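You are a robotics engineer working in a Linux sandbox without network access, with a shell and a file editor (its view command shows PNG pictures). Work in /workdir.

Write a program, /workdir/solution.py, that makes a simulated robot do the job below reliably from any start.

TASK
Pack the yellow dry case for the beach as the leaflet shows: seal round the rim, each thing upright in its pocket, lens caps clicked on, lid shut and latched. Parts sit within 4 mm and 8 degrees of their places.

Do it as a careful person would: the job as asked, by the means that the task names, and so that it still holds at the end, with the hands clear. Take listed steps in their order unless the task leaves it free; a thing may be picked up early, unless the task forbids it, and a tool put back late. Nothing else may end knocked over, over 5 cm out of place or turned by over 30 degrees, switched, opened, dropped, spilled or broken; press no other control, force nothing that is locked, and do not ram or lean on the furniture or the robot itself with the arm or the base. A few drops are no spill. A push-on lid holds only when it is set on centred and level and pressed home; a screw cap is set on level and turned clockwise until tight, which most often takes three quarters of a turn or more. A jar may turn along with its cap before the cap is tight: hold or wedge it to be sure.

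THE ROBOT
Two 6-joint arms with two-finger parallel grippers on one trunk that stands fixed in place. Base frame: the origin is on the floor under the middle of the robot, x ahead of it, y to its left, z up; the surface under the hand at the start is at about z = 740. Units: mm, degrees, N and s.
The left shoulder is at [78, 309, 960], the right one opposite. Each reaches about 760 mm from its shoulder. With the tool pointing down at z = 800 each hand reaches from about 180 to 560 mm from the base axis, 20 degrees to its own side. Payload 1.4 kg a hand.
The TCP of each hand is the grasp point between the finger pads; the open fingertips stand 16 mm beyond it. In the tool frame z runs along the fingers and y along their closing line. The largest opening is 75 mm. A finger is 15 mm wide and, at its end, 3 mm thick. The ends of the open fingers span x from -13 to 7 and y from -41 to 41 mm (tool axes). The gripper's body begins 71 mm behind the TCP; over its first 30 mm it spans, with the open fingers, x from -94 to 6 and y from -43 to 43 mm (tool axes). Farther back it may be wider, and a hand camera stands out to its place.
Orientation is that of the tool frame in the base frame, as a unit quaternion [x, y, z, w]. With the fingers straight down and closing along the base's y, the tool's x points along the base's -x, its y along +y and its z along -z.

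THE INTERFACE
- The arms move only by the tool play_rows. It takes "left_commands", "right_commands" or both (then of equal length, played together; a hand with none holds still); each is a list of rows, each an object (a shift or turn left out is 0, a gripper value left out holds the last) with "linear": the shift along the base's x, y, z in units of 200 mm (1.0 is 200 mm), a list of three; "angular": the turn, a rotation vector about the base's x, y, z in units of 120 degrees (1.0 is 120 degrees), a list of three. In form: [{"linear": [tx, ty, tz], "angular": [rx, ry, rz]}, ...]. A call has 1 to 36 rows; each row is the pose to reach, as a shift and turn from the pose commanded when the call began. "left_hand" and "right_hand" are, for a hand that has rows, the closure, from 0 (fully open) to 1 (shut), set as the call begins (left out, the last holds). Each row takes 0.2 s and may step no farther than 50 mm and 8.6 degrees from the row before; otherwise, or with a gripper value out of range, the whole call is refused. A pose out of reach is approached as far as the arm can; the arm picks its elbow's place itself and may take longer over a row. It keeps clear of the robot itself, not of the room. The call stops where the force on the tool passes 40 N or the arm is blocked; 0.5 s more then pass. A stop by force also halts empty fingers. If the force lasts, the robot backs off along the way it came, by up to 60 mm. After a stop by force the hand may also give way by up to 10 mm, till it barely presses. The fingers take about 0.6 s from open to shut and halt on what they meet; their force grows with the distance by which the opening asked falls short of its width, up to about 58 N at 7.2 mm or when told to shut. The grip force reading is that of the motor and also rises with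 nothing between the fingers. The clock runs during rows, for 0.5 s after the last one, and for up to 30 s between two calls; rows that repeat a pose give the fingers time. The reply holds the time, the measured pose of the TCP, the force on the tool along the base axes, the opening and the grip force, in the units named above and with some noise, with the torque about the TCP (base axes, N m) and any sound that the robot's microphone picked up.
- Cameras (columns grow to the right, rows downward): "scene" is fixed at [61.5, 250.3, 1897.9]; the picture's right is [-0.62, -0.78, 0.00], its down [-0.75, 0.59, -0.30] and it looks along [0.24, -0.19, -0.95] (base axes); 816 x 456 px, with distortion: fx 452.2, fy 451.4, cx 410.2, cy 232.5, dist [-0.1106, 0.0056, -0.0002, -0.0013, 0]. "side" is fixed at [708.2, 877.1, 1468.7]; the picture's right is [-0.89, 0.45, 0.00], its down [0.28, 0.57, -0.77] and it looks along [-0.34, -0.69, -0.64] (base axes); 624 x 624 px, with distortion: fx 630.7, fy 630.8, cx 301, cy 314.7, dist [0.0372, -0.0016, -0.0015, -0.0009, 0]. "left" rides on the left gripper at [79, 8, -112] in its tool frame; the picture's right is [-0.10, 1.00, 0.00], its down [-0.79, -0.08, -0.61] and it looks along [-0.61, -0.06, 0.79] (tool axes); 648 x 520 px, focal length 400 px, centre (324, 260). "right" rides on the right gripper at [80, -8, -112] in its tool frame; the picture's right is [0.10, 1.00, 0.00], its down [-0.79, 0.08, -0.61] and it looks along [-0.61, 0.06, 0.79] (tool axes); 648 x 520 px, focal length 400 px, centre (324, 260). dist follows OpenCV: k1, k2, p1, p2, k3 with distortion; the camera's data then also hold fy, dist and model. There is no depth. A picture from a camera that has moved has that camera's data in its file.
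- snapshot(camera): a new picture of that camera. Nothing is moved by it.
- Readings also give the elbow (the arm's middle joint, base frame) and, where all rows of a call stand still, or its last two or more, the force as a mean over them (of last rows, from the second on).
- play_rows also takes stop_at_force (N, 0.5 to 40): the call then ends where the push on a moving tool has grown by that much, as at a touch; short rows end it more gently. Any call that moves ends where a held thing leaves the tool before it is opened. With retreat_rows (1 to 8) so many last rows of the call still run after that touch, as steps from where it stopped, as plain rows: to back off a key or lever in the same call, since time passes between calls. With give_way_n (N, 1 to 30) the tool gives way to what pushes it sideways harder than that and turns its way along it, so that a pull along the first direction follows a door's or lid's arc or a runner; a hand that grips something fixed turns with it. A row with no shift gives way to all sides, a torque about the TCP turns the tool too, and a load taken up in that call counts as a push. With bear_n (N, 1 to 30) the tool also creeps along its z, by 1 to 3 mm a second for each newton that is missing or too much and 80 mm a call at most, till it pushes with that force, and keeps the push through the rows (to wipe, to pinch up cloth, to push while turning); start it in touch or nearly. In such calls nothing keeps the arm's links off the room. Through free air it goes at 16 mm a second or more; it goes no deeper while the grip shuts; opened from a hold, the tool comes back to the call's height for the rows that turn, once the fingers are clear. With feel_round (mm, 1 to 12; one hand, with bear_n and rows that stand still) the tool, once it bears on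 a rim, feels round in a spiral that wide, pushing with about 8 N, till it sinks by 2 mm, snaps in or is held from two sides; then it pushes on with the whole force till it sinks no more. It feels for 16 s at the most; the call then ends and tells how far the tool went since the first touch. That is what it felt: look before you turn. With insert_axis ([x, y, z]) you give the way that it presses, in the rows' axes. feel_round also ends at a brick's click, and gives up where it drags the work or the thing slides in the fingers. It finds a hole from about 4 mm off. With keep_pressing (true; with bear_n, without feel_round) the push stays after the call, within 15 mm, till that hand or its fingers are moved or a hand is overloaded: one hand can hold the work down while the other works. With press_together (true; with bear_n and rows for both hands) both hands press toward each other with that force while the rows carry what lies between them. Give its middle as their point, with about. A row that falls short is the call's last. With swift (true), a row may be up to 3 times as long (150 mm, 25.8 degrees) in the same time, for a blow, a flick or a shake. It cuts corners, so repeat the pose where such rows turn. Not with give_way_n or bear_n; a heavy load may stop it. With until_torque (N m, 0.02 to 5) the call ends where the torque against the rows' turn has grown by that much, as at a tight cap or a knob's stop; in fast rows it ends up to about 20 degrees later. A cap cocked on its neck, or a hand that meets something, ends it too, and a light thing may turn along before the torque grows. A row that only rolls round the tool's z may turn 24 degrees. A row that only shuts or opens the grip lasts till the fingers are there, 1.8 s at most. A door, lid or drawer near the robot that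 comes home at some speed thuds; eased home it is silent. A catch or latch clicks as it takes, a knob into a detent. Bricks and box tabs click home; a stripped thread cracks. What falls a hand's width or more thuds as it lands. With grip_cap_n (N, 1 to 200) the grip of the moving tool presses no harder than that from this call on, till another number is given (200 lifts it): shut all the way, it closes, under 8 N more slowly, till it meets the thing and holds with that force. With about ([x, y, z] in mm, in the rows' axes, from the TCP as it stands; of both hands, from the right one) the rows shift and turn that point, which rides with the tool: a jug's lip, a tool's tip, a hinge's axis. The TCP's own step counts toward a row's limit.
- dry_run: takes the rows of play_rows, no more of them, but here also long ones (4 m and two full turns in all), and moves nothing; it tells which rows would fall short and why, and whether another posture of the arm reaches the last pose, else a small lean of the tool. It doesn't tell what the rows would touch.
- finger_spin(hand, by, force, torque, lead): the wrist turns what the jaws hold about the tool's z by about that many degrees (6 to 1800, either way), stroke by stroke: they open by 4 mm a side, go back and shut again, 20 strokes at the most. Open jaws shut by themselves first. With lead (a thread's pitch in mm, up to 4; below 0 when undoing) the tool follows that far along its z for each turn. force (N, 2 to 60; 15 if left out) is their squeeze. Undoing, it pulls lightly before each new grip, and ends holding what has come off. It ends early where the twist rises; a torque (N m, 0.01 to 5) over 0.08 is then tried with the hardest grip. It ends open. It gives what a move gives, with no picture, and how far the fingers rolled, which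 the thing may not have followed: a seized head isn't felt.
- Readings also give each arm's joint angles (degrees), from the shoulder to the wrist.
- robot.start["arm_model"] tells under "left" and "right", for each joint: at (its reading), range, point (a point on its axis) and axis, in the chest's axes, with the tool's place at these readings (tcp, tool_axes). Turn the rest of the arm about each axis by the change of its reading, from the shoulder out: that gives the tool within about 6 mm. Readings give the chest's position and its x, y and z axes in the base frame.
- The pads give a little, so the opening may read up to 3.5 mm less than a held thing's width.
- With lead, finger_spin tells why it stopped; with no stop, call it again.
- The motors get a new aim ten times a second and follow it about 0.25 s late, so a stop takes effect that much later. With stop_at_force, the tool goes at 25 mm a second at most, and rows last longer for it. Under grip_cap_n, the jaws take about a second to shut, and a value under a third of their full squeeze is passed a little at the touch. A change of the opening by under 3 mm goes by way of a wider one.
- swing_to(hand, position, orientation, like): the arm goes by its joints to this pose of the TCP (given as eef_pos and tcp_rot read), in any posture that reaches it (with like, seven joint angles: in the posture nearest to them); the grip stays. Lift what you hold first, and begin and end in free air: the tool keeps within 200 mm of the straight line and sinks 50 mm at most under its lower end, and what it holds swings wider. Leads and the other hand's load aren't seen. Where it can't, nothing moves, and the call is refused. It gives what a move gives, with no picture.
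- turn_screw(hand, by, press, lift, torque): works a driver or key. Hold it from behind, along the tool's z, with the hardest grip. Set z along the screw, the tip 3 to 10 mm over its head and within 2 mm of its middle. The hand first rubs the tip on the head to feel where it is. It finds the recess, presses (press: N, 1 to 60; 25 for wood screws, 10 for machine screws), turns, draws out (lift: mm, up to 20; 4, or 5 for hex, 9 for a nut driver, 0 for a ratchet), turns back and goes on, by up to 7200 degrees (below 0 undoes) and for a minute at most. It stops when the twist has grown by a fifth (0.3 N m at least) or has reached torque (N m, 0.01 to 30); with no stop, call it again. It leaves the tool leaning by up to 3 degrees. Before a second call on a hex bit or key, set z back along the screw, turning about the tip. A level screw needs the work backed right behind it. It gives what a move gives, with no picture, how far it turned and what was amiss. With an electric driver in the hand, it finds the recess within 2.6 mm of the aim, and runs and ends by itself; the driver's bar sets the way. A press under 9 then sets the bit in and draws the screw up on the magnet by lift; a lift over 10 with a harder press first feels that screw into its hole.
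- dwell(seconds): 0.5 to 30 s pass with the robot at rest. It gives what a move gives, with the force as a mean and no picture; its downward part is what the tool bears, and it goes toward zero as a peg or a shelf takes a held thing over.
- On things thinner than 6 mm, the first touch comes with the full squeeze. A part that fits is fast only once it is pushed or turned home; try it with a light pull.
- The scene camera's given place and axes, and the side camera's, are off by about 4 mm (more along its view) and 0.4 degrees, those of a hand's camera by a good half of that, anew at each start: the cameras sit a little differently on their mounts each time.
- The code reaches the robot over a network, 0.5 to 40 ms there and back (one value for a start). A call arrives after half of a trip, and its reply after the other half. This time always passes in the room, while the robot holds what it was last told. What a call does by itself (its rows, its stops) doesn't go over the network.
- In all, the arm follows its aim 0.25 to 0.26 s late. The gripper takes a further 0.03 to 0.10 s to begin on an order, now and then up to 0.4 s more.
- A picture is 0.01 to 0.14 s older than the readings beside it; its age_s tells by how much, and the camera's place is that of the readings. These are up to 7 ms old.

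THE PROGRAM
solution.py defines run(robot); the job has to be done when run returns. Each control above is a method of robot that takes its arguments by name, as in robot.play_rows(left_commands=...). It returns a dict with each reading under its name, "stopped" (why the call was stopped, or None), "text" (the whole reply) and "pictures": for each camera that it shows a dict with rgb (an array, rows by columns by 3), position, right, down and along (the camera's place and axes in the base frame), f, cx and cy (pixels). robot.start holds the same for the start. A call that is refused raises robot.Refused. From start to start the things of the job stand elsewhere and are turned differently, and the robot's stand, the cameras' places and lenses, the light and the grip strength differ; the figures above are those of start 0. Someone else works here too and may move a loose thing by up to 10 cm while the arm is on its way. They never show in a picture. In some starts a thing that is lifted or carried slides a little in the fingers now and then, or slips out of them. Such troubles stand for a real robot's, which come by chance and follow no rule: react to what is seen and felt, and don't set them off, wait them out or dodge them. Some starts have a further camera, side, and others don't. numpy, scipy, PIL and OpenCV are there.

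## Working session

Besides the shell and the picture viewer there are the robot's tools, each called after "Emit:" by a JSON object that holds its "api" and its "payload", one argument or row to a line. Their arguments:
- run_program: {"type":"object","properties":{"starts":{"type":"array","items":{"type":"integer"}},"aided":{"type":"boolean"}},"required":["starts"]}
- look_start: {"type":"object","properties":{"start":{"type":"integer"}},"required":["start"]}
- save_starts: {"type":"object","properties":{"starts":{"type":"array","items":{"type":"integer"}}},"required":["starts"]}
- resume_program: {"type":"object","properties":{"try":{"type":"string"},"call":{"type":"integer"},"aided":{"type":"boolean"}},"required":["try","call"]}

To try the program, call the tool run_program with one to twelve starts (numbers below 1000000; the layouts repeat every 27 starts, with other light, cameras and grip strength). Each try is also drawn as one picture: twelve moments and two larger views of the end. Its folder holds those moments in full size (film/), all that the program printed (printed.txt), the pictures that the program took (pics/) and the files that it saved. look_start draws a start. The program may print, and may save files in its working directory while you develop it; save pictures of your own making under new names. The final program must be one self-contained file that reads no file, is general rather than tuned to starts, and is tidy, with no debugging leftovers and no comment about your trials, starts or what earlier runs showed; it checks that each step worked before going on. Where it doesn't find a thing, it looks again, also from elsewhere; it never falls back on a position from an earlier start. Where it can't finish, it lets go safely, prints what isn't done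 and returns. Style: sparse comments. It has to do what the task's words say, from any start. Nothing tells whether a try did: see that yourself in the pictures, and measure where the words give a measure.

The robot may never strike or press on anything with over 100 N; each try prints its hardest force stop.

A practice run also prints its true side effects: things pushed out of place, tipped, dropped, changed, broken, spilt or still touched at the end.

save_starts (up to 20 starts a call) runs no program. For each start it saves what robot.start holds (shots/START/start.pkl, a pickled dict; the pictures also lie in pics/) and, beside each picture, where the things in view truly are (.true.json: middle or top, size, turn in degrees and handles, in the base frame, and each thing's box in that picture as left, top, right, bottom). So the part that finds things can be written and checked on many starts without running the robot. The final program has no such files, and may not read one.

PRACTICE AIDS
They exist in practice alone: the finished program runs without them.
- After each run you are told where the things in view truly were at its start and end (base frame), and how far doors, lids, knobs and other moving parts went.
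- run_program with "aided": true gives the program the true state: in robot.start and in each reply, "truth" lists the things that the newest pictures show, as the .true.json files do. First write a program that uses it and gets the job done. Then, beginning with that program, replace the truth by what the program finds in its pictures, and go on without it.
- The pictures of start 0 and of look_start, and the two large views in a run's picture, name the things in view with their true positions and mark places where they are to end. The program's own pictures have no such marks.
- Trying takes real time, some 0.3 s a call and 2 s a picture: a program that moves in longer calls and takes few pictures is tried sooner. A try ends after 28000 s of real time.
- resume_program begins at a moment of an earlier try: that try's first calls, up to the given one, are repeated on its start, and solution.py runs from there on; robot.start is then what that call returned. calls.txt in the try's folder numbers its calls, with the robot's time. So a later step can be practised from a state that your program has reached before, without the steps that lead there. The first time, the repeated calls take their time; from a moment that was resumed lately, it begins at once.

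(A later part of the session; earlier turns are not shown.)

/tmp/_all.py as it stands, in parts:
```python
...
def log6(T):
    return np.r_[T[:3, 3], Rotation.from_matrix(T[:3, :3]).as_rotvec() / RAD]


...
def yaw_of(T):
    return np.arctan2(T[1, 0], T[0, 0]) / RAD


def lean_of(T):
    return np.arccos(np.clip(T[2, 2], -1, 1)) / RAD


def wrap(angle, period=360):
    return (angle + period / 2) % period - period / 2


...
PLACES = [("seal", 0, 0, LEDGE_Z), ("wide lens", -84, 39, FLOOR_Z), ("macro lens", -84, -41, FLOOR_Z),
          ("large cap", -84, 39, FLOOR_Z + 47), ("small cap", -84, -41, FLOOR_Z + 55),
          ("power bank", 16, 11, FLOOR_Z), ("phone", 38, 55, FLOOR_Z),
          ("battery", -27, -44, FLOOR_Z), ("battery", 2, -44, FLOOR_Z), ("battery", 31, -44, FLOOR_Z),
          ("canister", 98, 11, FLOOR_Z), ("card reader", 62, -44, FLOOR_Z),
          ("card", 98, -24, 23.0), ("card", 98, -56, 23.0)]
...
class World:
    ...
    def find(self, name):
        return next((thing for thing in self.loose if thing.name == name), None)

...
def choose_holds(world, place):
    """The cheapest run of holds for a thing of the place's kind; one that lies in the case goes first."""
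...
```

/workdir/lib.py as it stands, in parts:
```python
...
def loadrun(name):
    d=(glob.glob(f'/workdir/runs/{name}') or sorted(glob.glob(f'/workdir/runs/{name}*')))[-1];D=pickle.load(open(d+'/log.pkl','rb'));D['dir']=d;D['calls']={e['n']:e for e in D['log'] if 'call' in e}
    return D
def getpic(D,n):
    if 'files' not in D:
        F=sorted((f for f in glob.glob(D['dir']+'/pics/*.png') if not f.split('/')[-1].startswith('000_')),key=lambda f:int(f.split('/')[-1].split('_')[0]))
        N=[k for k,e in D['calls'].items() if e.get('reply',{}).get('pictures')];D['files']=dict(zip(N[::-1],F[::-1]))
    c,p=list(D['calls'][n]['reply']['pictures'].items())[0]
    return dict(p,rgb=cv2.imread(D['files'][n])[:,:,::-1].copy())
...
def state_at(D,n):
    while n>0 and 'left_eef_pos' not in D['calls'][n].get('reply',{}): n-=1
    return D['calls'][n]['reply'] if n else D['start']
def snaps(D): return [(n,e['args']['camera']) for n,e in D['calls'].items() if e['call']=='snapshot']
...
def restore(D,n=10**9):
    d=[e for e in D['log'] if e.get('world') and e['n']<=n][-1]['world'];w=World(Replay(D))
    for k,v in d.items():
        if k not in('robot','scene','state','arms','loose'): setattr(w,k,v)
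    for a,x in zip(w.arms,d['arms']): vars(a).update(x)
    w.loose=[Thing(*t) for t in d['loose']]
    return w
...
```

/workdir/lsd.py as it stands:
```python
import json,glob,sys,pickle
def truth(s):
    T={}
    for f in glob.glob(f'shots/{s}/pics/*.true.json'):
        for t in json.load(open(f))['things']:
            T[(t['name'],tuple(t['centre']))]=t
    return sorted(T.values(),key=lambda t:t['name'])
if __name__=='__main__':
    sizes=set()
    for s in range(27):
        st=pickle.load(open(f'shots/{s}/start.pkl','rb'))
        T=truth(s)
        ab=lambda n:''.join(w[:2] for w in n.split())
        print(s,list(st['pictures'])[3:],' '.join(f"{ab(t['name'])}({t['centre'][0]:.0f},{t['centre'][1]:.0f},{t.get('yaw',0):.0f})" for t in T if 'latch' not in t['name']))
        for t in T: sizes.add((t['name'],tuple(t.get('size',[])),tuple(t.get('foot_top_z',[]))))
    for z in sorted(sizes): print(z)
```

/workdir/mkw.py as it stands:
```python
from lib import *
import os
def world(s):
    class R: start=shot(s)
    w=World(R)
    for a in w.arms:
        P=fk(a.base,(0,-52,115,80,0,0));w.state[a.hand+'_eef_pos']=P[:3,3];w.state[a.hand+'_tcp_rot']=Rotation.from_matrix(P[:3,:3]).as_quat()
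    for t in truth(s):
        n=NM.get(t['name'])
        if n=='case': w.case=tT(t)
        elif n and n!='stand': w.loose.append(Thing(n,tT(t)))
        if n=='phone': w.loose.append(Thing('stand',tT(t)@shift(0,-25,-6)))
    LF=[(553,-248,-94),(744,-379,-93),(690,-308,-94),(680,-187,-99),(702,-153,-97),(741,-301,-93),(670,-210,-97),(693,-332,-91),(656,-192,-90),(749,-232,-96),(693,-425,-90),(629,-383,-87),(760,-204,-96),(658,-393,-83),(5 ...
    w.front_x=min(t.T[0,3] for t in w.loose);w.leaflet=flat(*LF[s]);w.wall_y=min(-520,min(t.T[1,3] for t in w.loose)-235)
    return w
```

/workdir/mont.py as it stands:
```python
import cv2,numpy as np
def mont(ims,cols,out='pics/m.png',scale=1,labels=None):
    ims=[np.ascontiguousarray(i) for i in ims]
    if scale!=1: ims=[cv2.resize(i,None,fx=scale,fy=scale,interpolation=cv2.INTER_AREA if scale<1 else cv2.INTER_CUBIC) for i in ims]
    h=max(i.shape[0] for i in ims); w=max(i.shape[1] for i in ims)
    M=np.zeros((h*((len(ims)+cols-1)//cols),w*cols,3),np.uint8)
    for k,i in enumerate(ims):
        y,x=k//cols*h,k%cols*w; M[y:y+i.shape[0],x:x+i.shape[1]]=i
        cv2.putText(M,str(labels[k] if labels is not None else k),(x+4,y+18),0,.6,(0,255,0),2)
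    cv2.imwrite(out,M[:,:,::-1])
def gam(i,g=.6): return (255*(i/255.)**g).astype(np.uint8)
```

View /workdir/pics/m.png

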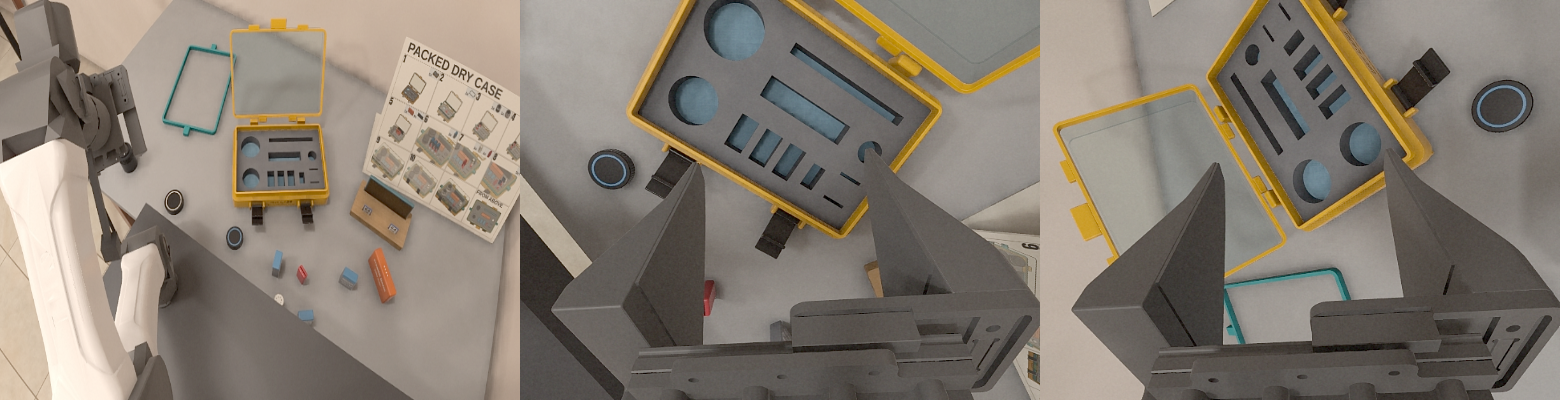

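```bash
cd /workdir; export OMP_NUM_THREADS=1; ls shots | wc -l; python3 - <<'E'
from lib import *
for d in sorted(glob.glob('runs/031*')):
    try: D=loadrun(d[5:]);w=restore(D)
    except Exception: continue
    print(d[9:],*[a.errors[[0,1,2,3,4,5,9,10,11]].round(1) for a in w.arms])
D=loadrun('031_start59')
for n in range(464,469): s=state_at(D,n);print(n,s['left_joint angles'],s['right_joint angles'],s['left_eef_pos'],s['right_eef_pos'])
E
grep -v "spot\|TEXT" runs/031_start59/o.txt | tail -5 | cut -c1-150;  awk '($1>=384 && $1<=400) || ($1>=418 && $1<=428) || ($1>=507 && $1<=521)' runs/031_start39/o.txt | cut -c1-150
```

```text
27
start29 [-0.3  0.2  0.2 -3.   1.7  3.8  1.4  0.4 -0.6] [ 0.5  0.2 -0.2  0.3 -1.5  2.9  1.7 -1.3 -0.1]
start31 [ 0.3  0.1 -0.  -1.4 -0.9 -0.9  1.1  0.1 -1. ] [ 0.2  0.2  0.2  0.9 -1.5 -0.9  1.4 -0.7 -0.8]
start33 [ 0.7 -0.1  0.9  1.3 -0.5 -0.1  1.3 -1.1 -0.4] [-0.2  0.3 -0.4  0.3  1.1 -1.1  1.2  0.2 -0.5]
start34 [ 0.5  0.1 -0.1  1.6 -0.7 -0.2  1.  -0.5 -1. ] [-0.4  0.3 -0.  -2.4  1.5 -2.1  1.7  0.1 -1.1]
start35 [-0.3  0.2  0.4  0.6  1.6  3.1  1.1  0.4 -0.2] [-0.1  0.3 -0.2 -1.9  0.5 -0.1  1.7 -1.4 -1.4]
start37 [ 0.3  0.2  0.1  1.7 -1.   3.4  1.2 -0.5 -0.9] [-0.2  0.4 -0.2 -2.5  0.9 -4.   1.7 -0.6 -0.9]
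start38 [ 0.5  0.4 -0.4 -0.2 -1.4  1.9  1.4  0.1 -0.9] [-0.4  0.3 -0.3 -5.   0.4 -0.1  1.4 -0.9 -1.2]
start39 [ 0.5 -0.1  0.1  3.5 -2.7 -1.9  1.1  0.   0.5] [ 0.2  0.6 -0.3  1.4 -1.   1.7  1.7 -0.8 -0.5]
start49 [-0.5  0.1  0.3  0.2  1.8 -3.2  1.4  0.8 -0.6] [ 0.8  0.2  0.2  1.7 -1.5 -0.9  1.5 -2.3 -0.5]
start5 [ 0.3 -0.1 -0.1  1.4  0.4  2.9  1.7  0.6 -0.6] [-0.   0.3 -0.1 10.   2.6 -1.6  1.6 -1.5  0.7]
start59 [ 0.3 -0.1  0.1  1.3  0.4  2.9  1.7  1.  -0.6] [ 0.   0.2 -0.1 10.   2.7 -1.5  1.4 -1.7  1.2]
464 [46.2, 5.8, 0.0, 139.0, 4.6, 115.8, 41.4] [0.8, -51.6, 0.0, 114.4, 79.9, 90.4, 0.2] [321.3, 94.5, 837.3] [174.5, -299.6, 1071.6]
465 [48.7, 34.7, 0.0, 75.6, 74.3, 108.3, -57.9] [0.8, -51.6, 0.0, 114.4, 79.9, 90.4, 0.2] [376.2, 72.4, 930.8] [174.5, -299.6, 1071.6]
466 [48.7, 34.7, 0.0, 75.6, 74.3, 108.3, -57.9] [0.8, -51.6, 0.0, 114.4, 79.9, 90.4, 0.2] [376.2, 72.4, 930.8] [174.5, -299.6, 1071.6]
467 [-0.6, -52.1, 0.0, 115.1, 79.8, 89.6, -0.6] [0.8, -51.6, 0.0, 114.4, 79.9, 90.4, 0.2] [173.1, 300.4, 1068.7] [174.5, -299.6, 1071.6]
468 [-0.6, -52.0, 0.0, 115.1, 79.8, 89.6, -0.6] [74.4, 51.8, 0.0, 60.5, 52.2, 108.3, -99.7] [173.1, 300.4, 1068.7] [296.1, 197.4, 877.7]
460 swing at=14.0 lead=[1.1 5.8 2.2] width=44.1
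461 swing at=-0.5 lead=[1.1 5. 1. ] width=44.1
466 case d=[0.4 -2.2 2.8 0.3 0.3 0.1] q=0.69/144
466 plan name=latch hand=right end=0 yaw=-90 tilts=[-17.5 -27.5]
470 cpu 65
384 plan name=card hand=right cost=8.8 passes=0 tilt=25
386 slot d=[0.2 1.6 -0.3 -1.2 -0.4 0.3] q=0.92/209
386 spot name=card q=0.78/37
386 spot name=stand radius=0 merit=1.8 q=0.89/204
386 elsewhere d=[2.5 -0.1 0.5 -0.9 5.9 0.5] room=8.5 slack=-0.1
386 SETBACK why=the card needs another grasp
389 ck 
391 plan name=card hand=right cost=9.6 passes=0 tilt=35
393 slot d=[0.7 -0.1 0.9 -0.9 -0.4 -0. ] q=0.92/162
393 spot name=card q=0.76/21
397 at grip miss=[0. 0.3 0.3 0.2 -0.1 0.3]
398 gripped width=1.0 slid=[-0.5 -0. 0.1 -0. -0.3 -0. ] force=56.0
418 plan name=card hand=right cost=16.7 passes=0 tilt=15
420 slot d=[0.2 15.6 -0.4 0.8 0.4 0.4] q=0.06/254
420 SETBACK why=missing
422 changes at=[] odds=[]
424 spot name=stand radius=125 merit=0
427 case d=[-0.6 -1. -0.8 -0.1 0.1 0.2] q=0.89/130
427 spot name=stand radius=140 merit=0
507 case d=[0.6 0.2 0. 0. -0. 0.2] q=0.84/218
507 plan name=lid hand=left end=0 yaw=90 tilts=[70. 40.]
510 handle d=[0.9 -3.2 0.8 0.1 0.1 0.1] q=0.54/295
514 swing at=108.0 lead=[-2. -2.3 0.5] width=43.8
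515 swing at=93.0 lead=[-0.2 -3.2 -0.7] width=44.0
516 swing at=81.0 lead=[-2.3 -14.4 -5.8] width=44.0
519 TEXT left hand out of reach, approached as far as the arm can: row 1 (row 1: the arm can't take that pose from this posture; short by 0.0 mm and 3
```

View /workdir/runs/031_start39/film.png

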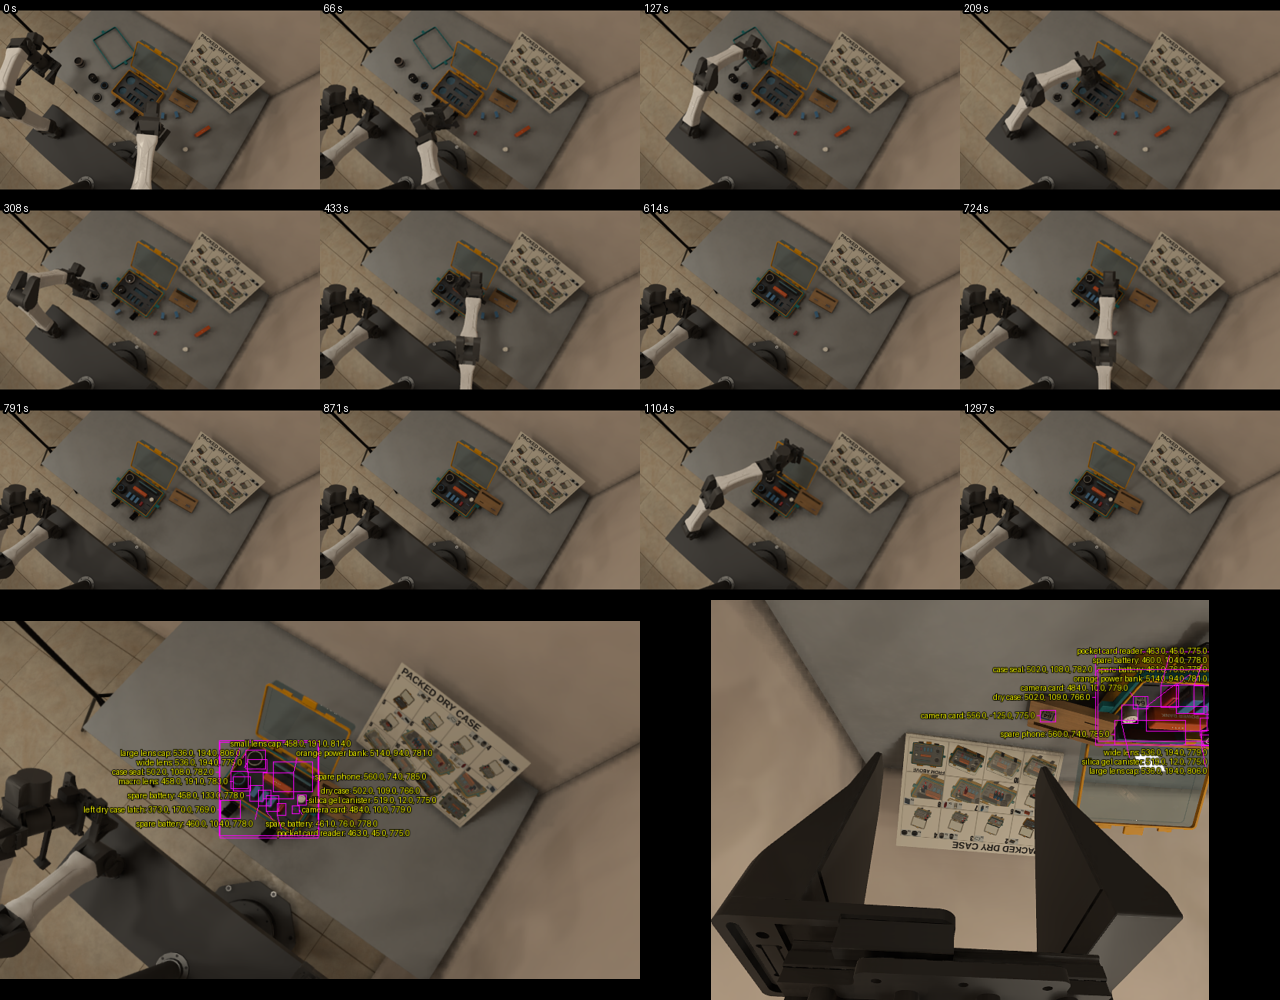

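```bash
cd /workdir; export OMP_NUM_THREADS=1; awk '($1>=398 && $1<=417)' runs/031_start39/o.txt | cut -c1-150; python3 - <<'E'
from lib import *
D=loadrun('031_start39')
for n in [209,215,222,230,250]+list(range(392,406)): s=state_at(D,n);print(n,s['right_eef_pos'],s['right_wrist_force'],np.delete(s['right_joint angles'],2).round(),[(t['name'][-5:],t['centre'],t['tilt']) for t in s['truth'] if t['name'] in('slotted block','camera card')][:2])
ims=[cv2.resize(gam(getpic(D,n)['rgb'])[::-1,::-1],(400,320)) for n,c in snaps(D) if 392<n<421 and c=='right'];ims=ims[:3]+ims[-1:]
cv2.imwrite('pics/m.png',np.hstack(ims)[:,:,::-1])
E
```

```text
398 gripped width=1.0 slid=[-0.5 -0. 0.1 -0. -0.3 -0. ] force=56.0
401 held name=card kept=0.85 slid=0.88 d=[0.8 0.1 0.2 -0.3 0.2 0.1] wide=[0.6 0.4 2.8] q=0.85/33
403 held name=card kept=0.72 slid=0.86 d=[0.9 0.1 0.3 -0. 0. 0.1] wide=[1.9 -0.1 -2.2] q=0.75/68
403 case d=[-0.3 0.1 -0.2 0. 0. -0. ] q=0.74/196
406 held name=card kept=0.92 slid=0.94 d=[0.9 0.1 0.3 0.1 -0.1 -0.1] wide=[1.8 -0.3 -1.1] q=0.81/95
406 case d=[-0.5 -0.5 0. 0. 0. 0. ] q=0.67/133
409 over off=[0.2 -0.7 2.3 0.1 -0. -0.1] lead=[1.9 -1.3 0.7 0.3 0.1 0.2]
410 down feels=False off=[0.5 0.5 -7.3 0.3 0.1 -0.2] lead=[0.9 -0.9 0.7 0.2 0.4 0.3]
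412 home off=[-0.3 0. -13.6 0.2 0.2 -0.1] lead=[1.3 -1.6 -3.1 0.1 0.3 0.2]
416 case d=[1.3 1.2 0.3 0. -0. -0.1] q=0.61/169
416 inspect name=card qs=[80.5 78. 62. ] high=0.2 q=0.81/19
416 ck 
209 [175.2, -299.1, 1069.2] [0.5, 0.2, 2.2] [ -0. -52. 115.  79.  89.  -1.] [(' card', [612.0, -105.0, 762.0], 0), (' card', [618.0, -185.0, 762.0], 0)]
215 [655.9, -163.6, 808.3] [-4.6, -0.2, 0.1] [  6.  69.  42.  46.  50. -90.] [(' card', [612.0, -105.0, 762.0], 0), (' card', [618.0, -185.0, 762.0], 0)]
222 [449.1, -180.0, 882.1] [3.4, -0.7, -2.6] [  9.  12. 122.  13.  57. -68.] [(' card', [611.0, -105.0, 762.0], 7), (' card', [620.0, -185.0, 762.0], 7)]
230 [449.0, -180.0, 882.1] [1.5, -0.1, -1.6] [  9.  12. 122.  13.  57. -68.] [(' card', [611.0, -105.0, 762.0], 7), (' card', [620.0, -185.0, 762.0], 7)]
250 [172.8, -300.2, 1068.4] [0.5, 0.0, -0.3] [ -0. -52. 115.  80.  90.  -0.] [(' card', [611.0, -105.0, 762.0], 7), (' card', [620.0, -185.0, 762.0], 7)]
392 [602.3, -114.0, 842.7] [0.8, -0.6, 1.6] [ 13.  59.  51.  50.  56. -81.] [(' card', [611.0, -105.0, 762.0], 7), (' card', [620.0, -185.0, 762.0], 7)]
393 [602.3, -114.0, 842.7] [0.8, -0.6, 1.6] [ 13.  59.  51.  50.  56. -81.] [(' card', [611.0, -105.0, 762.0], 7), (' card', [620.0, -185.0, 762.0], 7)]
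394 [599.9, -113.0, 829.2] [6.2, 0.4, 0.3] [ 14.  54.  64.  37.  57. -81.] [(' card', [611.0, -105.0, 762.0], 7), (' card', [620.0, -185.0, 762.0], 7)]
395 [604.8, -101.1, 795.6] [-4.3, -1.7, 1.3] [ 15.  58.  65.  31.  58. -80.] [(' card', [611.0, -105.0, 762.0], 7), (' card', [620.0, -185.0, 762.0], 7)]
396 [604.0, -99.5, 792.2] [1.3, -0.3, 1.7] [ 15.  59.  65.  31.  58. -80.] [(' card', [611.0, -105.0, 762.0], 7), (' card', [620.0, -185.0, 762.0], 7)]
397 [604.3, -101.2, 791.5] [-0.9, -0.1, 0.8] [ 15.  59.  65.  31.  58. -80.] [(' card', [611.0, -105.0, 762.0], 7), (' card', [620.0, -185.0, 762.0], 7)]
398 [603.6, -100.3, 792.1] [-1.1, -0.9, 4.3] [ 15.  59.  65.  31.  58. -80.] [(' card', [608.0, -105.0, 763.0], 14), (' card', [618.0, -185.0, 763.0], 4)]
399 [600.0, -101.0, 805.1] [2.9, 0.3, -3.3] [ 15.  57.  64.  34.  58. -79.] [(' card', [605.0, -107.0, 774.0], 15), (' card', [613.0, -188.0, 767.0], 7)]
400 [597.3, -111.9, 837.6] [0.7, -0.6, -3.6] [ 14.  54.  64.  39.  58. -80.] [(' card', [601.0, -115.0, 807.0], 15), (' card', [613.0, -193.0, 775.0], 20)]
401 [597.3, -111.9, 837.6] [0.7, -0.6, -3.6] [ 14.  54.  64.  39.  58. -80.] [(' card', [601.0, -115.0, 807.0], 15), (' card', [613.0, -193.0, 775.0], 20)]
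402 [490.0, 14.6, 850.7] [-0.7, -2.0, 0.7] [ 30.  48.  70.  40.  59. -56.] [(' card', [490.0, 7.0, 821.0], 1), (' card', [550.0, -127.0, 775.0], 23)]
403 [490.0, 14.6, 850.7] [-0.7, -2.0, 0.7] [ 30.  48.  70.  40.  59. -56.] [(' card', [490.0, 7.0, 821.0], 1), (' card', [550.0, -127.0, 775.0], 23)]
404 [486.0, 15.5, 846.6] [-0.5, -1.6, 0.5] [ 31.  48.  70.  40.  59. -56.] [(' card', [486.0, 7.0, 817.0], 0), (' card', [550.0, -127.0, 775.0], 23)]
405 [485.7, 15.3, 827.1] [-4.9, -2.1, 0.6] [ 31.  50.  70.  38.  60. -55.] [(' card', [485.0, 6.0, 797.0], 1), (' card', [550.0, -127.0, 775.0], 23)]
```

View /workdir/pics/m.png

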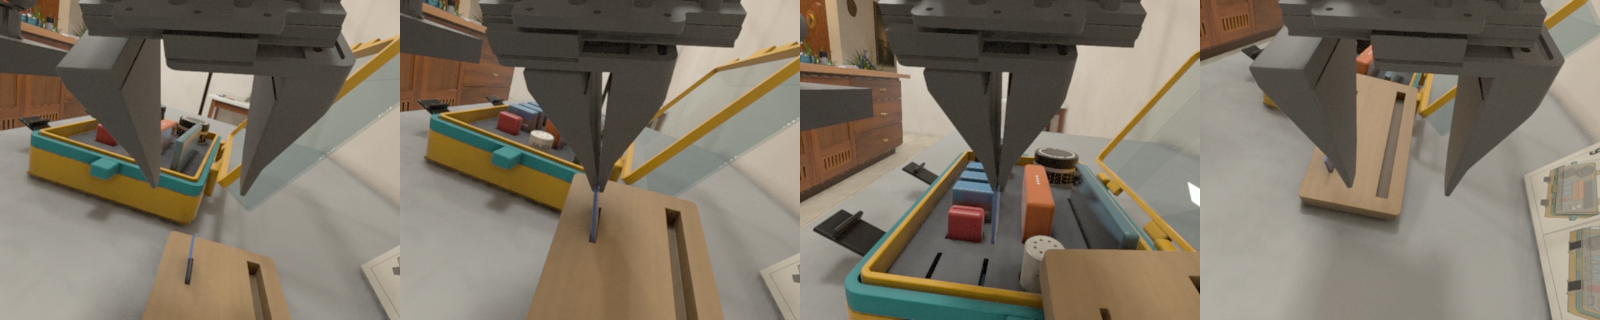

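```bash
cd /workdir; export OMP_NUM_THREADS=1; cat > sk.py <<'E'
from mkw import *
for s in map(int,sys.argv[1:]) if sys.argv[1:] else range(27):
    w=world(s);out=[]
    for place in PLACES:
        name=place[0];th=w.find(name)
        if th is None: w.filled.append(place);continue
        if name in('phone','card'):
            ch,th=choose_holds(w,place)
            if not ch: out.append(name+' NONE')
            else:
                th=ch[0].thing;d=log6(ch[0].reach@inv(ch[0].grasp));h=ch[0]
                if ch[-1].cost>4: out.append(f"{name} r={norm((th.centre-h.arm.base[:3,3])[:2]):.0f} c={ch[-1].cost:.0f} lean={lean_of(h.reach@inv(h.grasp)):.0f} tw={wrap(yaw_of(h.reach@inv(h.grasp)),180):.0f} tilt={180-lean_of(h.grasp):.0f} p={len(ch)-1}")
        w.loose.remove(th);w.filled.append(place)
    if out: print(s,' | '.join(out),flush=True)
E
(python3 - $(seq 0 13) < sk.py > /tmp/a.txt &  python3 - $(seq 14 26) < sk.py > /tmp/b.txt; wait); cat /tmp/a.txt /tmp/b.txt; grep -h "plan name=card\|plan name=phone" runs/02[678]_start12/o.txt;  awk '($1>=200 && $1<=393)' runs/031_start39/o.txt | grep "name=card\|stand\|slot" | cut -c1-120
```

```text
1 phone r=546 c=15 lean=16 tw=0 tilt=40 p=0
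2 phone r=518 c=4 lean=0 tw=0 tilt=45 p=0
3 phone r=518 c=9 lean=0 tw=0 tilt=65 p=1 | card r=601 c=10 lean=12 tw=0 tilt=35 p=0 | card r=634 c=14 lean=16 tw=0 tilt=40 p=0
4 phone r=520 c=9 lean=0 tw=0 tilt=35 p=1
6 phone r=704 c=8 lean=0 tw=0 tilt=55 p=0
9 phone r=681 c=8 lean=0 tw=0 tilt=50 p=0 | card r=565 c=17 lean=20 tw=0 tilt=20 p=0
10 phone r=522 c=17 lean=0 tw=0 tilt=25 p=3
12 phone r=626 c=25 lean=20 tw=0 tilt=40 p=1 | card r=570 c=9 lean=12 tw=0 tilt=25 p=0 | card r=585 c=10 lean=8 tw=0 tilt=45 p=0
16 phone r=610 c=19 lean=16 tw=0 tilt=35 p=1 | card r=551 c=5 lean=4 tw=0 tilt=35 p=0 | card r=576 c=6 lean=0 tw=0 tilt=55 p=0
17 phone r=537 c=5 lean=0 tw=0 tilt=50 p=0
19 phone r=614 c=5 lean=0 tw=0 tilt=50 p=0
21 phone r=544 c=10 lean=0 tw=0 tilt=35 p=2
23 phone r=555 c=17 lean=8 tw=0 tilt=30 p=1
24 phone r=510 c=10 lean=0 tw=0 tilt=30 p=1
25 phone r=676 c=10 lean=0 tw=0 tilt=55 p=0
26 phone r=600 c=15 lean=20 tw=0 tilt=25 p=0 | card r=546 c=6 lean=8 tw=0 tilt=15 p=0 | card r=559 c=6 lean=8 tw=0 tilt=30 p=0
225 plan name=phone hand=right cost=23.4 passes=1 tilt=40
378 plan name=card reader hand=right cost=1.3 passes=0 tilt=20
404 plan name=card hand=right cost=7.8 passes=0 tilt=25
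411 plan name=card hand=right cost=8.6 passes=0 tilt=40
418 plan name=card hand=right cost=15.7 passes=0 tilt=30
450 plan name=card hand=right cost=16.5 passes=0 tilt=15
212 slot d=[-5.2 -0.7 -1.6 0. -1. 0.2] q=0.89/83
253 spot name=card reader radius=0 merit=1.94 q=0.97/49
306 spot name=stand radius=0 merit=1.54 q=0.68/233
358 plan name=card reader hand=right cost=1.3 passes=0 tilt=25
360 spot name=card reader radius=0 merit=1.74 q=0.82/61
367 held name=card reader kept=0.93 slid=0.93 d=[-0.1 0.1 -0.2 -0.4 0.3 -0.1] wide=[-0.8 0.5 2. ] q=0.93/55
369 held name=card reader kept=0.8 slid=0.95 d=[0.3 0.2 -0.9 0.1 0.2 -0. ] wide=[1.3 -2.9 -0.5] q=0.84/112
372 held name=card reader kept=0.94 slid=0.95 d=[0.4 0.2 -1. 0.2 0.2 0.1] wide=[1. -1.7 -0.5] q=0.86/171
382 inspect name=card reader qs=[94.8 96. 97.1] high=0.5 q=0.95/28
384 plan name=card hand=right cost=8.8 passes=0 tilt=25
386 slot d=[0.2 1.6 -0.3 -1.2 -0.4 0.3] q=0.92/209
386 spot name=card q=0.78/37
386 spot name=stand radius=0 merit=1.8 q=0.89/204
391 plan name=card hand=right cost=9.6 passes=0 tilt=35
393 slot d=[0.7 -0.1 0.9 -0.9 -0.4 -0. ] q=0.92/162
393 spot name=card q=0.76/21
```

```bash
cd /workdir; wc -l src/*.py dev/*.py; cat src/a_geom.py src/b_shapes.py
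```

```text
   139 src/a_geom.py
   146 src/b_shapes.py
   152 src/c_plan.py
   482 src/d_vision.py
   197 src/e_arm.py
   595 src/f_world.py
   314 src/g_grasp.py
   484 src/h_pack.py
   189 src/i_close.py
    34 dev/e1.py
    26 dev/e2.py
    26 dev/e3.py
     6 dev/e4.py
    12 dev/e5.py
    21 dev/e6.py
    10 dev/e7.py
    15 dev/e8.py
    27 dev/fault.py
    40 dev/kin0.py
    29 dev/mv0.py
    45 dev/rec.py
    12 dev/skip.py
    55 dev/vis0.py
  3056 total
"""Packs the dry case in the leaflet's order, shuts the lid and latches it.

The scene camera finds the things roughly. The hand cameras fit edge models of the
case and of each thing; the case also serves as the target that calibrates the arms.
Lengths are in mm, angles in degrees, poses are 4 x 4 matrices.
"""
import heapq
import itertools
from contextlib import suppress
from copy import copy
from functools import lru_cache

import cv2
import numpy as np
from numpy.linalg import inv, norm
from scipy.sparse.csgraph import dijkstra
from scipy.spatial import ConvexHull
from scipy.spatial.transform import Rotation

RAD = np.pi / 180
HANDS = ("left", "right")
TABLE_Z = 740.0
HOVER = 55.0


# ---------------------------------------------------------------- geometry

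def rot(axis, angle):
    """Rotation about axis 0, 1 or 2; the angle may be an array."""
    a = np.asarray(angle, float) * RAD
    i, j = (axis + 1) % 3, (axis + 2) % 3
    T = np.zeros(a.shape + (4, 4))
    T[..., axis, axis] = T[..., 3, 3] = 1
    T[..., i, i] = T[..., j, j] = np.cos(a)
    T[..., j, i], T[..., i, j] = np.sin(a), -np.sin(a)
    return T


def shift(x=0.0, y=0.0, z=0.0):
    T = np.eye(4)
    T[:3, 3] = x, y, z
    return T


def flat(x, y, yaw=0.0, z=TABLE_Z):
    return shift(x, y, z) @ rot(2, yaw)


def tool(point, yaw, tilt=0.0, roll=0.0):
    """Fingers down, the camera looking along yaw, the tips leant that way by tilt."""
    return shift(*point) @ rot(2, yaw) @ rot(0, roll) @ rot(1, 180 - tilt)


def exp6(v):
    T = shift(*v[:3])
    T[:3, :3] = cv2.Rodrigues(np.array(v[3:], float) * RAD)[0]
    return T


def log6(T):
    return np.r_[T[:3, 3], Rotation.from_matrix(T[:3, :3]).as_rotvec() / RAD]


def gap(A, B):
    """Shift and turn from A to B, in base axes."""
    return np.r_[B[:3, 3] - A[:3, 3], log6(B @ inv(A))[3:]]


def nudged(T, v):
    N = exp6(v) @ T
    N[:3, 3] = T[:3, 3] + v[:3]
    return N


def apply(T, P):
    return np.asarray(P, float) @ T[:3, :3].T + T[:3, 3]


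def yaw_of(T):
    return np.arctan2(T[1, 0], T[0, 0]) / RAD


def lean_of(T):
    return np.arccos(np.clip(T[2, 2], -1, 1)) / RAD


def wrap(angle, period=360):
    return (angle + period / 2) % period - period / 2


# ---------------------------------------------------------------- kinematics

SIGN = {"left": -1, "right": 1}
UPPER_ARM, FOREARM, WRIST_LINK, SHOULDER_OUT, ELBOW_KINK = 264.0, 252.24, 73.8, 20.0, 13.76
WRIST = np.array([-44.0, 0.0, -166.5])
JOINT_LOW = np.array([-100, -60, 14, -88, -88, -118.0])
JOINT_HIGH = np.array([100, 115, 172, 88, 88, 118.0])
STRAIGHTEST_ELBOW = 22


def links(base, q):
    """Frames at the shoulder, elbow, forearm's end, wrist and TCP."""
    q = np.asarray(q, float)
    top = base @ rot(2, q[..., 0]) @ shift(SHOULDER_OUT) @ rot(1, q[..., 1])
    elbow = top @ shift(z=UPPER_ARM) @ rot(1, q[..., 2] - ELBOW_KINK)
    fore = elbow @ shift(z=FOREARM) @ rot(1, q[..., 3] + ELBOW_KINK)
    wrist = fore @ shift(z=WRIST_LINK)
    return top, elbow, fore, wrist, wrist @ rot(0, -q[..., 4]) @ rot(2, q[..., 5]) @ shift(*-WRIST)


def fk(base, q):
    return links(base, q)[-1]


def ik(base, T):
    """Joint angles for poses of the TCP; out of reach, the elbow comes out below its range."""
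    T = inv(base) @ T
    x, z = T[..., :3, 0], T[..., :3, 2]
    w = T[..., :3, 3] + T[..., :3, :3] @ WRIST
    az = np.arctan2(w[..., 1], w[..., 0])
    c, s = np.cos(az), np.sin(az)
    pitch = np.arctan2(z[..., 0] * c + z[..., 1] * s, z[..., 2]) % (2 * np.pi)
    side = np.arcsin(np.clip(z[..., 1] * c - z[..., 0] * s, -1, 1))
    r = np.hypot(w[..., 0], w[..., 1]) - SHOULDER_OUT - WRIST_LINK * np.sin(pitch)
    h = w[..., 2] - WRIST_LINK * np.cos(pitch)
    bend = (r * r + h * h - UPPER_ARM ** 2 - FOREARM ** 2) / (2 * UPPER_ARM * FOREARM)
    e = np.arccos(np.clip(bend, -1, 1)) - np.maximum(bend - 1, 0)
    lean = np.arctan2(r, h) - np.arctan2(FOREARM * np.sin(e), UPPER_ARM + FOREARM * np.cos(e))
    e = e + ELBOW_KINK * RAD
    x0 = np.stack([np.cos(pitch) * c, np.cos(pitch) * s, -np.sin(pitch)], -1)
    spin = np.arctan2((np.cross(x0, x) * z).sum(-1), (x0 * x).sum(-1))
    return np.stack([az, lean, e, pitch - lean - e, side, spin], -1) / RAD


def slack(q):
    """Distance of the nearest joint from the end of its range; for the elbow, a third of the reach left in mm."""
    low = q - JOINT_LOW
    low[..., 2] *= abs(low[..., 2]) / 150
    return np.minimum(low, JOINT_HIGH - q).min(-1)


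# ---------------------------------------------------------------- the things

# Colours are red, green and blue as fractions of the table's grey.
GREY, FOAM, BLACK = (1, 1, 1), (0.62, 0.63, 0.65), (0.17, 0.16, 0.15)
YELLOW, TEAL, BLUE = (1.38, 0.9, 0.14), (0.19, 0.58, 0.6), (0.44, 0.78, 1.1)
WHITE, WOOD, PAPER = (1.6, 1.57, 1.5), (1.0, 0.75, 0.5), (1.38, 1.36, 1.22)
SILVER, GLEAM, CHARCOAL = (0.7, 0.64, 0.6), (1.3, 1.2, 1.1), (0.24, 0.22, 0.2)
POCKET_DARK, POCKET_FLOOR = (0.25, 0.27, 0.3), (0.45, 0.65, 0.78)


def block(a, b, z0, z1, r=0.0, at=(0, 0)):
    """Corner points of a box with half sides a and b, its edges rounded by r."""
    fan = np.array([d for d in itertools.product((0, 1), repeat=3) if any(d)]
                   + list(itertools.permutations((0, 0.414, 1)))) if r else np.ones((1, 3))
    corner = np.array([a, b, (z1 - z0) / 2]) - r + r * fan / norm(fan, axis=1)[:, None]
    return np.vstack([corner * s for s in itertools.product((-1, 1), repeat=3)]) + [*at, (z0 + z1) / 2]


def rings(*profile, at=(0, 0)):
    a = np.arange(60) * 6 * RAD
    return np.vstack([np.c_[at[0] + r * np.cos(a), at[1] + r * np.sin(a), z + 0 * a] for r, z in profile])


UP, FRONT, BACK = (0, 0, 1), (0, -1, 0), (0, 1, 0)


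class Shape:
    """Convex parts (points, colour, the side they are seen from) in painting order.

    The turn is the one after which it looks the same; the sheen is how much paler its body looks when it lies.
    """

    def __init__(self, size, parts, turn=180, is_pale=False, sheen=0.0):
        self.size = np.array(size, float)
        self.parts = [(p[0], np.array(p[1], float), p[2] if len(p) > 2 else None) for p in parts]
        self.turn, self.is_pale, self.sheen = turn, is_pale, sheen
        self.is_round, self.is_large = turn == 0, size[0] > 150
        self.height = self.size[2]
        self.rests = [self.resting(rot(*turn)) for turn in ((0, 0), (0, 90), (0, -90), (0, 180), (1, 90), (1, -90))]

    def resting(self, turn):
        """Its pose when it is turned so, with its middle over the origin."""
        return shift(z=abs(turn[2, :3]) @ self.size / 2) @ turn @ shift(z=-self.height / 2)

    def tumbles(self, step):
        """Its poses when it is tipped over by multiples of the step, without those that look alike."""
        angles = range(0, 1 if self.is_large else 360 if self.turn == 360 else 181, step)
        return [self.resting(rot(axis, angle)) for axis in (0, 1) for angle in angles
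                if not axis or (angle % 180 and not self.is_round)]


def cap_shape(r, colour):
    return Shape((2 * r, 2 * r, 13), [
        (rings((r - 0.2, 0), (r - 0.2, 11.4), (r - 1.6, 13)), BLACK),
        (rings((r - 4.9, 13)), colour, UP), (rings((r - 7.3, 13)), BLACK, UP)], 0)


def battery_shape():
    body, colour = block(9, 17.8, 0, 52, 2), (0.4, 0.66, 0.9)
    top = body[body[:, 2] > 51.1]
    bands = [(np.vstack([block(0, 17.2, 40.5, 50, at=(9 * s, 0)), top[top[:, 0] * s > 0]]), colour, (s, 0, 0))
             for s in (-1, 1)]
    return Shape((18, 36, 52), [(body, (0.42, 0.42, 0.43)), *bands, (top, colour, UP)], sheen=0.33)


SEAL_BARS = ([(3, 88.5, (x, 0)) for x in (-132.9, 132.9)] + [(131.5, 3, (0, y)) for y in (-89.8, 89.8)]
             + [(11.5, 8.5, (x, 0)) for x in (-145, 145)])

BARE_STAND = Shape((160, 90, 18), [(block(80.8, 45.2, 1, 18, 1.2), WOOD), *[
    (block(a, b, 18, 18, at=at), (0.45, 0.32, 0.2))
    for a, b, at in ((67.2, 5.6, (0, 25.2)), (12.7, 1.9, (-40.4, -25.2)), (12.7, 1.9, (40.4, -25.2)))]], 360)

SHAPES = {
    "seal": Shape((314, 186, 12), [(block(a, b, 0.2, 11.8, 1, at), TEAL) for a, b, at in SEAL_BARS]),
    "wide lens": Shape((55, 55, 54), [
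        (rings((27.2, 0), (27.7, 1), (27.7, 7.2)), CHARCOAL), (rings((27.7, 7.2), (27.7, 26.6)), SILVER),
        (rings((27.7, 26.6), (27.7, 41.2)), CHARCOAL), (rings((27.7, 41.2), (27.7, 43), (23.7, 46.5)), GLEAM),
        (rings((23.7, 46.5), (20.3, 53.2)), SILVER), (rings((20.3, 53.2)), (0.3, 0.28, 0.26), UP)], 0, True),
    "macro lens": Shape((47, 47, 62), [(rings((23.1, 0), (23.6, 1), (23.6, 53.7), (21, 55)), CHARCOAL),
                                       (rings((18.9, 55), (18.9, 61.3)), CHARCOAL)], 0),
    "large cap": cap_shape(27.5, WHITE),
    "small cap": cap_shape(23.5, BLUE),
    "power bank": Shape((94, 21, 58), [(block(46.8, 10.35, 0.2, 57.6, 3.6), (1.2, 0.55, 0.27))]),
    "phone": Shape((132, 9, 66), [(block(65.8, 4.45, 0.1, 65.7, 2.7), (0.4, 0.58, 0.63)),
                                  (block(63, 0, 2.5, 63.2, at=(0, -4.6)), (0.22, 0.17, 0.12), FRONT)], 360),
    "battery": battery_shape(),
    "canister": Shape((24, 24, 46), [(rings((11.5, 0), (12, 0.6), (12, 45.2), (11.5, 45.8)), (1.0, 0.95, 0.88)),
                                     (rings((11.7, 45.6)), WHITE, UP)], 0, True, 0.45),
    "card reader": Shape((13, 26, 46), [(block(6.45, 12.85, 0.1, 45.9, 3), (0.92, 0.31, 0.32))]),
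    "card": Shape((24, 2.2, 32), [(block(11.8, 1.1, 0, 32.2, 0.5), (0.3, 0.38, 0.66)),
                                  (block(9.8, 0, 2.2, 8, at=(0, 1)), (0.8, 0.65, 0.45), BACK),
                                  (block(10, 0, 9, 30, at=(0, -1)), (0.9, 0.85, 0.8), FRONT)], 360),
    "stand": Shape((160, 90, 18), [
        BARE_STAND.parts[0], (block(65, 4, 18, 69, at=(0, 25)), (0.28, 0.28, 0.25)),
        (block(65, 4, 69, 71, at=(0, 25)), (0.4, 0.58, 0.63))], 360),
}

LOOK_ALIKES = ("wide lens", "macro lens", "large cap", "small cap")

# Half sides of the patch that has marks on the top of these things and none underneath.
TOP_MARKS = {"power bank": (15, 5), "canister": (7.2, 7.2), "card reader": (3.4, 8)}

LIP, LIP_OUTER, BODY = (125, 82), (129, 86), (137, 94)
LIP_Z, FOAM_Z, LEDGE_Z, FLOOR_Z = 51.2, 36.0, 35.8, 12.0
HINGE, LID_TOP, LID_OPEN, LID_UPRIGHT = (0, 101, 48), 90, 122, 72
LATCH_X, LATCH_Y, LATCH_Z, LATCH_OPEN = 68, -100.5, 22, 65
STAND_FLOOR_Z, CAP_DEPTH = 6, 7
STAND_SLOTS = [("phone", 0, 25), ("card", -40, -25), ("card", 40, -25)]

# In the leaflet's order: what goes where in the case, and the height of its foot.
PLACES = [("seal", 0, 0, LEDGE_Z), ("wide lens", -84, 39, FLOOR_Z), ("macro lens", -84, -41, FLOOR_Z),
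          ("large cap", -84, 39, FLOOR_Z + 47), ("small cap", -84, -41, FLOOR_Z + 55),
          ("power bank", 16, 11, FLOOR_Z), ("phone", 38, 55, FLOOR_Z),
          ("battery", -27, -44, FLOOR_Z), ("battery", 2, -44, FLOOR_Z), ("battery", 31, -44, FLOOR_Z),
          ("canister", 98, 11, FLOOR_Z), ("card reader", 62, -44, FLOOR_Z),
          ("card", 98, -24, 23.0), ("card", 98, -56, 23.0)]
POCKETS = [place for place in PLACES[1:] if "cap" not in place[0]]
DEPTHS = {name: CAP_DEPTH if "cap" in name else 2 if name == "seal" else FOAM_Z - z for name, _, _, z in PLACES}


def lid_frame(angle):
    return shift(*HINGE) @ rot(0, -angle) @ inv(shift(*HINGE))


def latch_frame(side, angle):
    return shift(side * LATCH_X, LATCH_Y, LATCH_Z) @ rot(0, angle)


LID = Shape((270, 184, 9), [
    (block(22, 9.5, 48, 56, at=(0, -101)), YELLOW),
    *[(block(15, 4, 48, 54, at=(side * LATCH_X, -96)), YELLOW) for side in (-1, 1)],
    *[(block(a - 0.5, b - 0.5, 48, 57, at=at), YELLOW) for a, b, at in SEAL_BARS[:4]]])
CASE = Shape((274, 188, LIP_Z), [
    *[(apply(lid_frame(LID_OPEN), points), YELLOW) for points, _, _ in LID.parts],
    *[(apply(latch_frame(side, LATCH_OPEN), block(15, 2, 0, 54, at=(0, -5))), BLACK) for side in (-1, 1)],
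    (block(*BODY, 6, LEDGE_Z), YELLOW), (block(*LIP_OUTER, LEDGE_Z, LIP_Z), YELLOW),
    (block(LIP[0] - 2, LIP[1] - 2, 44, 44), (0.48, 0.5, 0.54))], 360)
LEAFLET_LEAN = rot(0, -30)
LEAFLET_PRINT = [(-72, 285, 128, 8), (-152, 112, 20, 16), (-51, 128, 47, 29), (42, 128, 38, 31), (143, 128, 40, 31),
                 *[(x, z, a, b) for x in (-152, -51, 51, 152) for z, a, b in ((45, 40, 28), (203, 20, 16))]]
LEAFLET = Shape((424, 150, 0), [
    (apply(LEAFLET_LEAN, block(212, 0, 0, 298)), PAPER),
    *[(apply(LEAFLET_LEAN, block(a, 0, z - b, z + b, at=(x, 0))), (0.68, 0.63, 0.54))
      for x, z, a, b in LEAFLET_PRINT]], 360)
```

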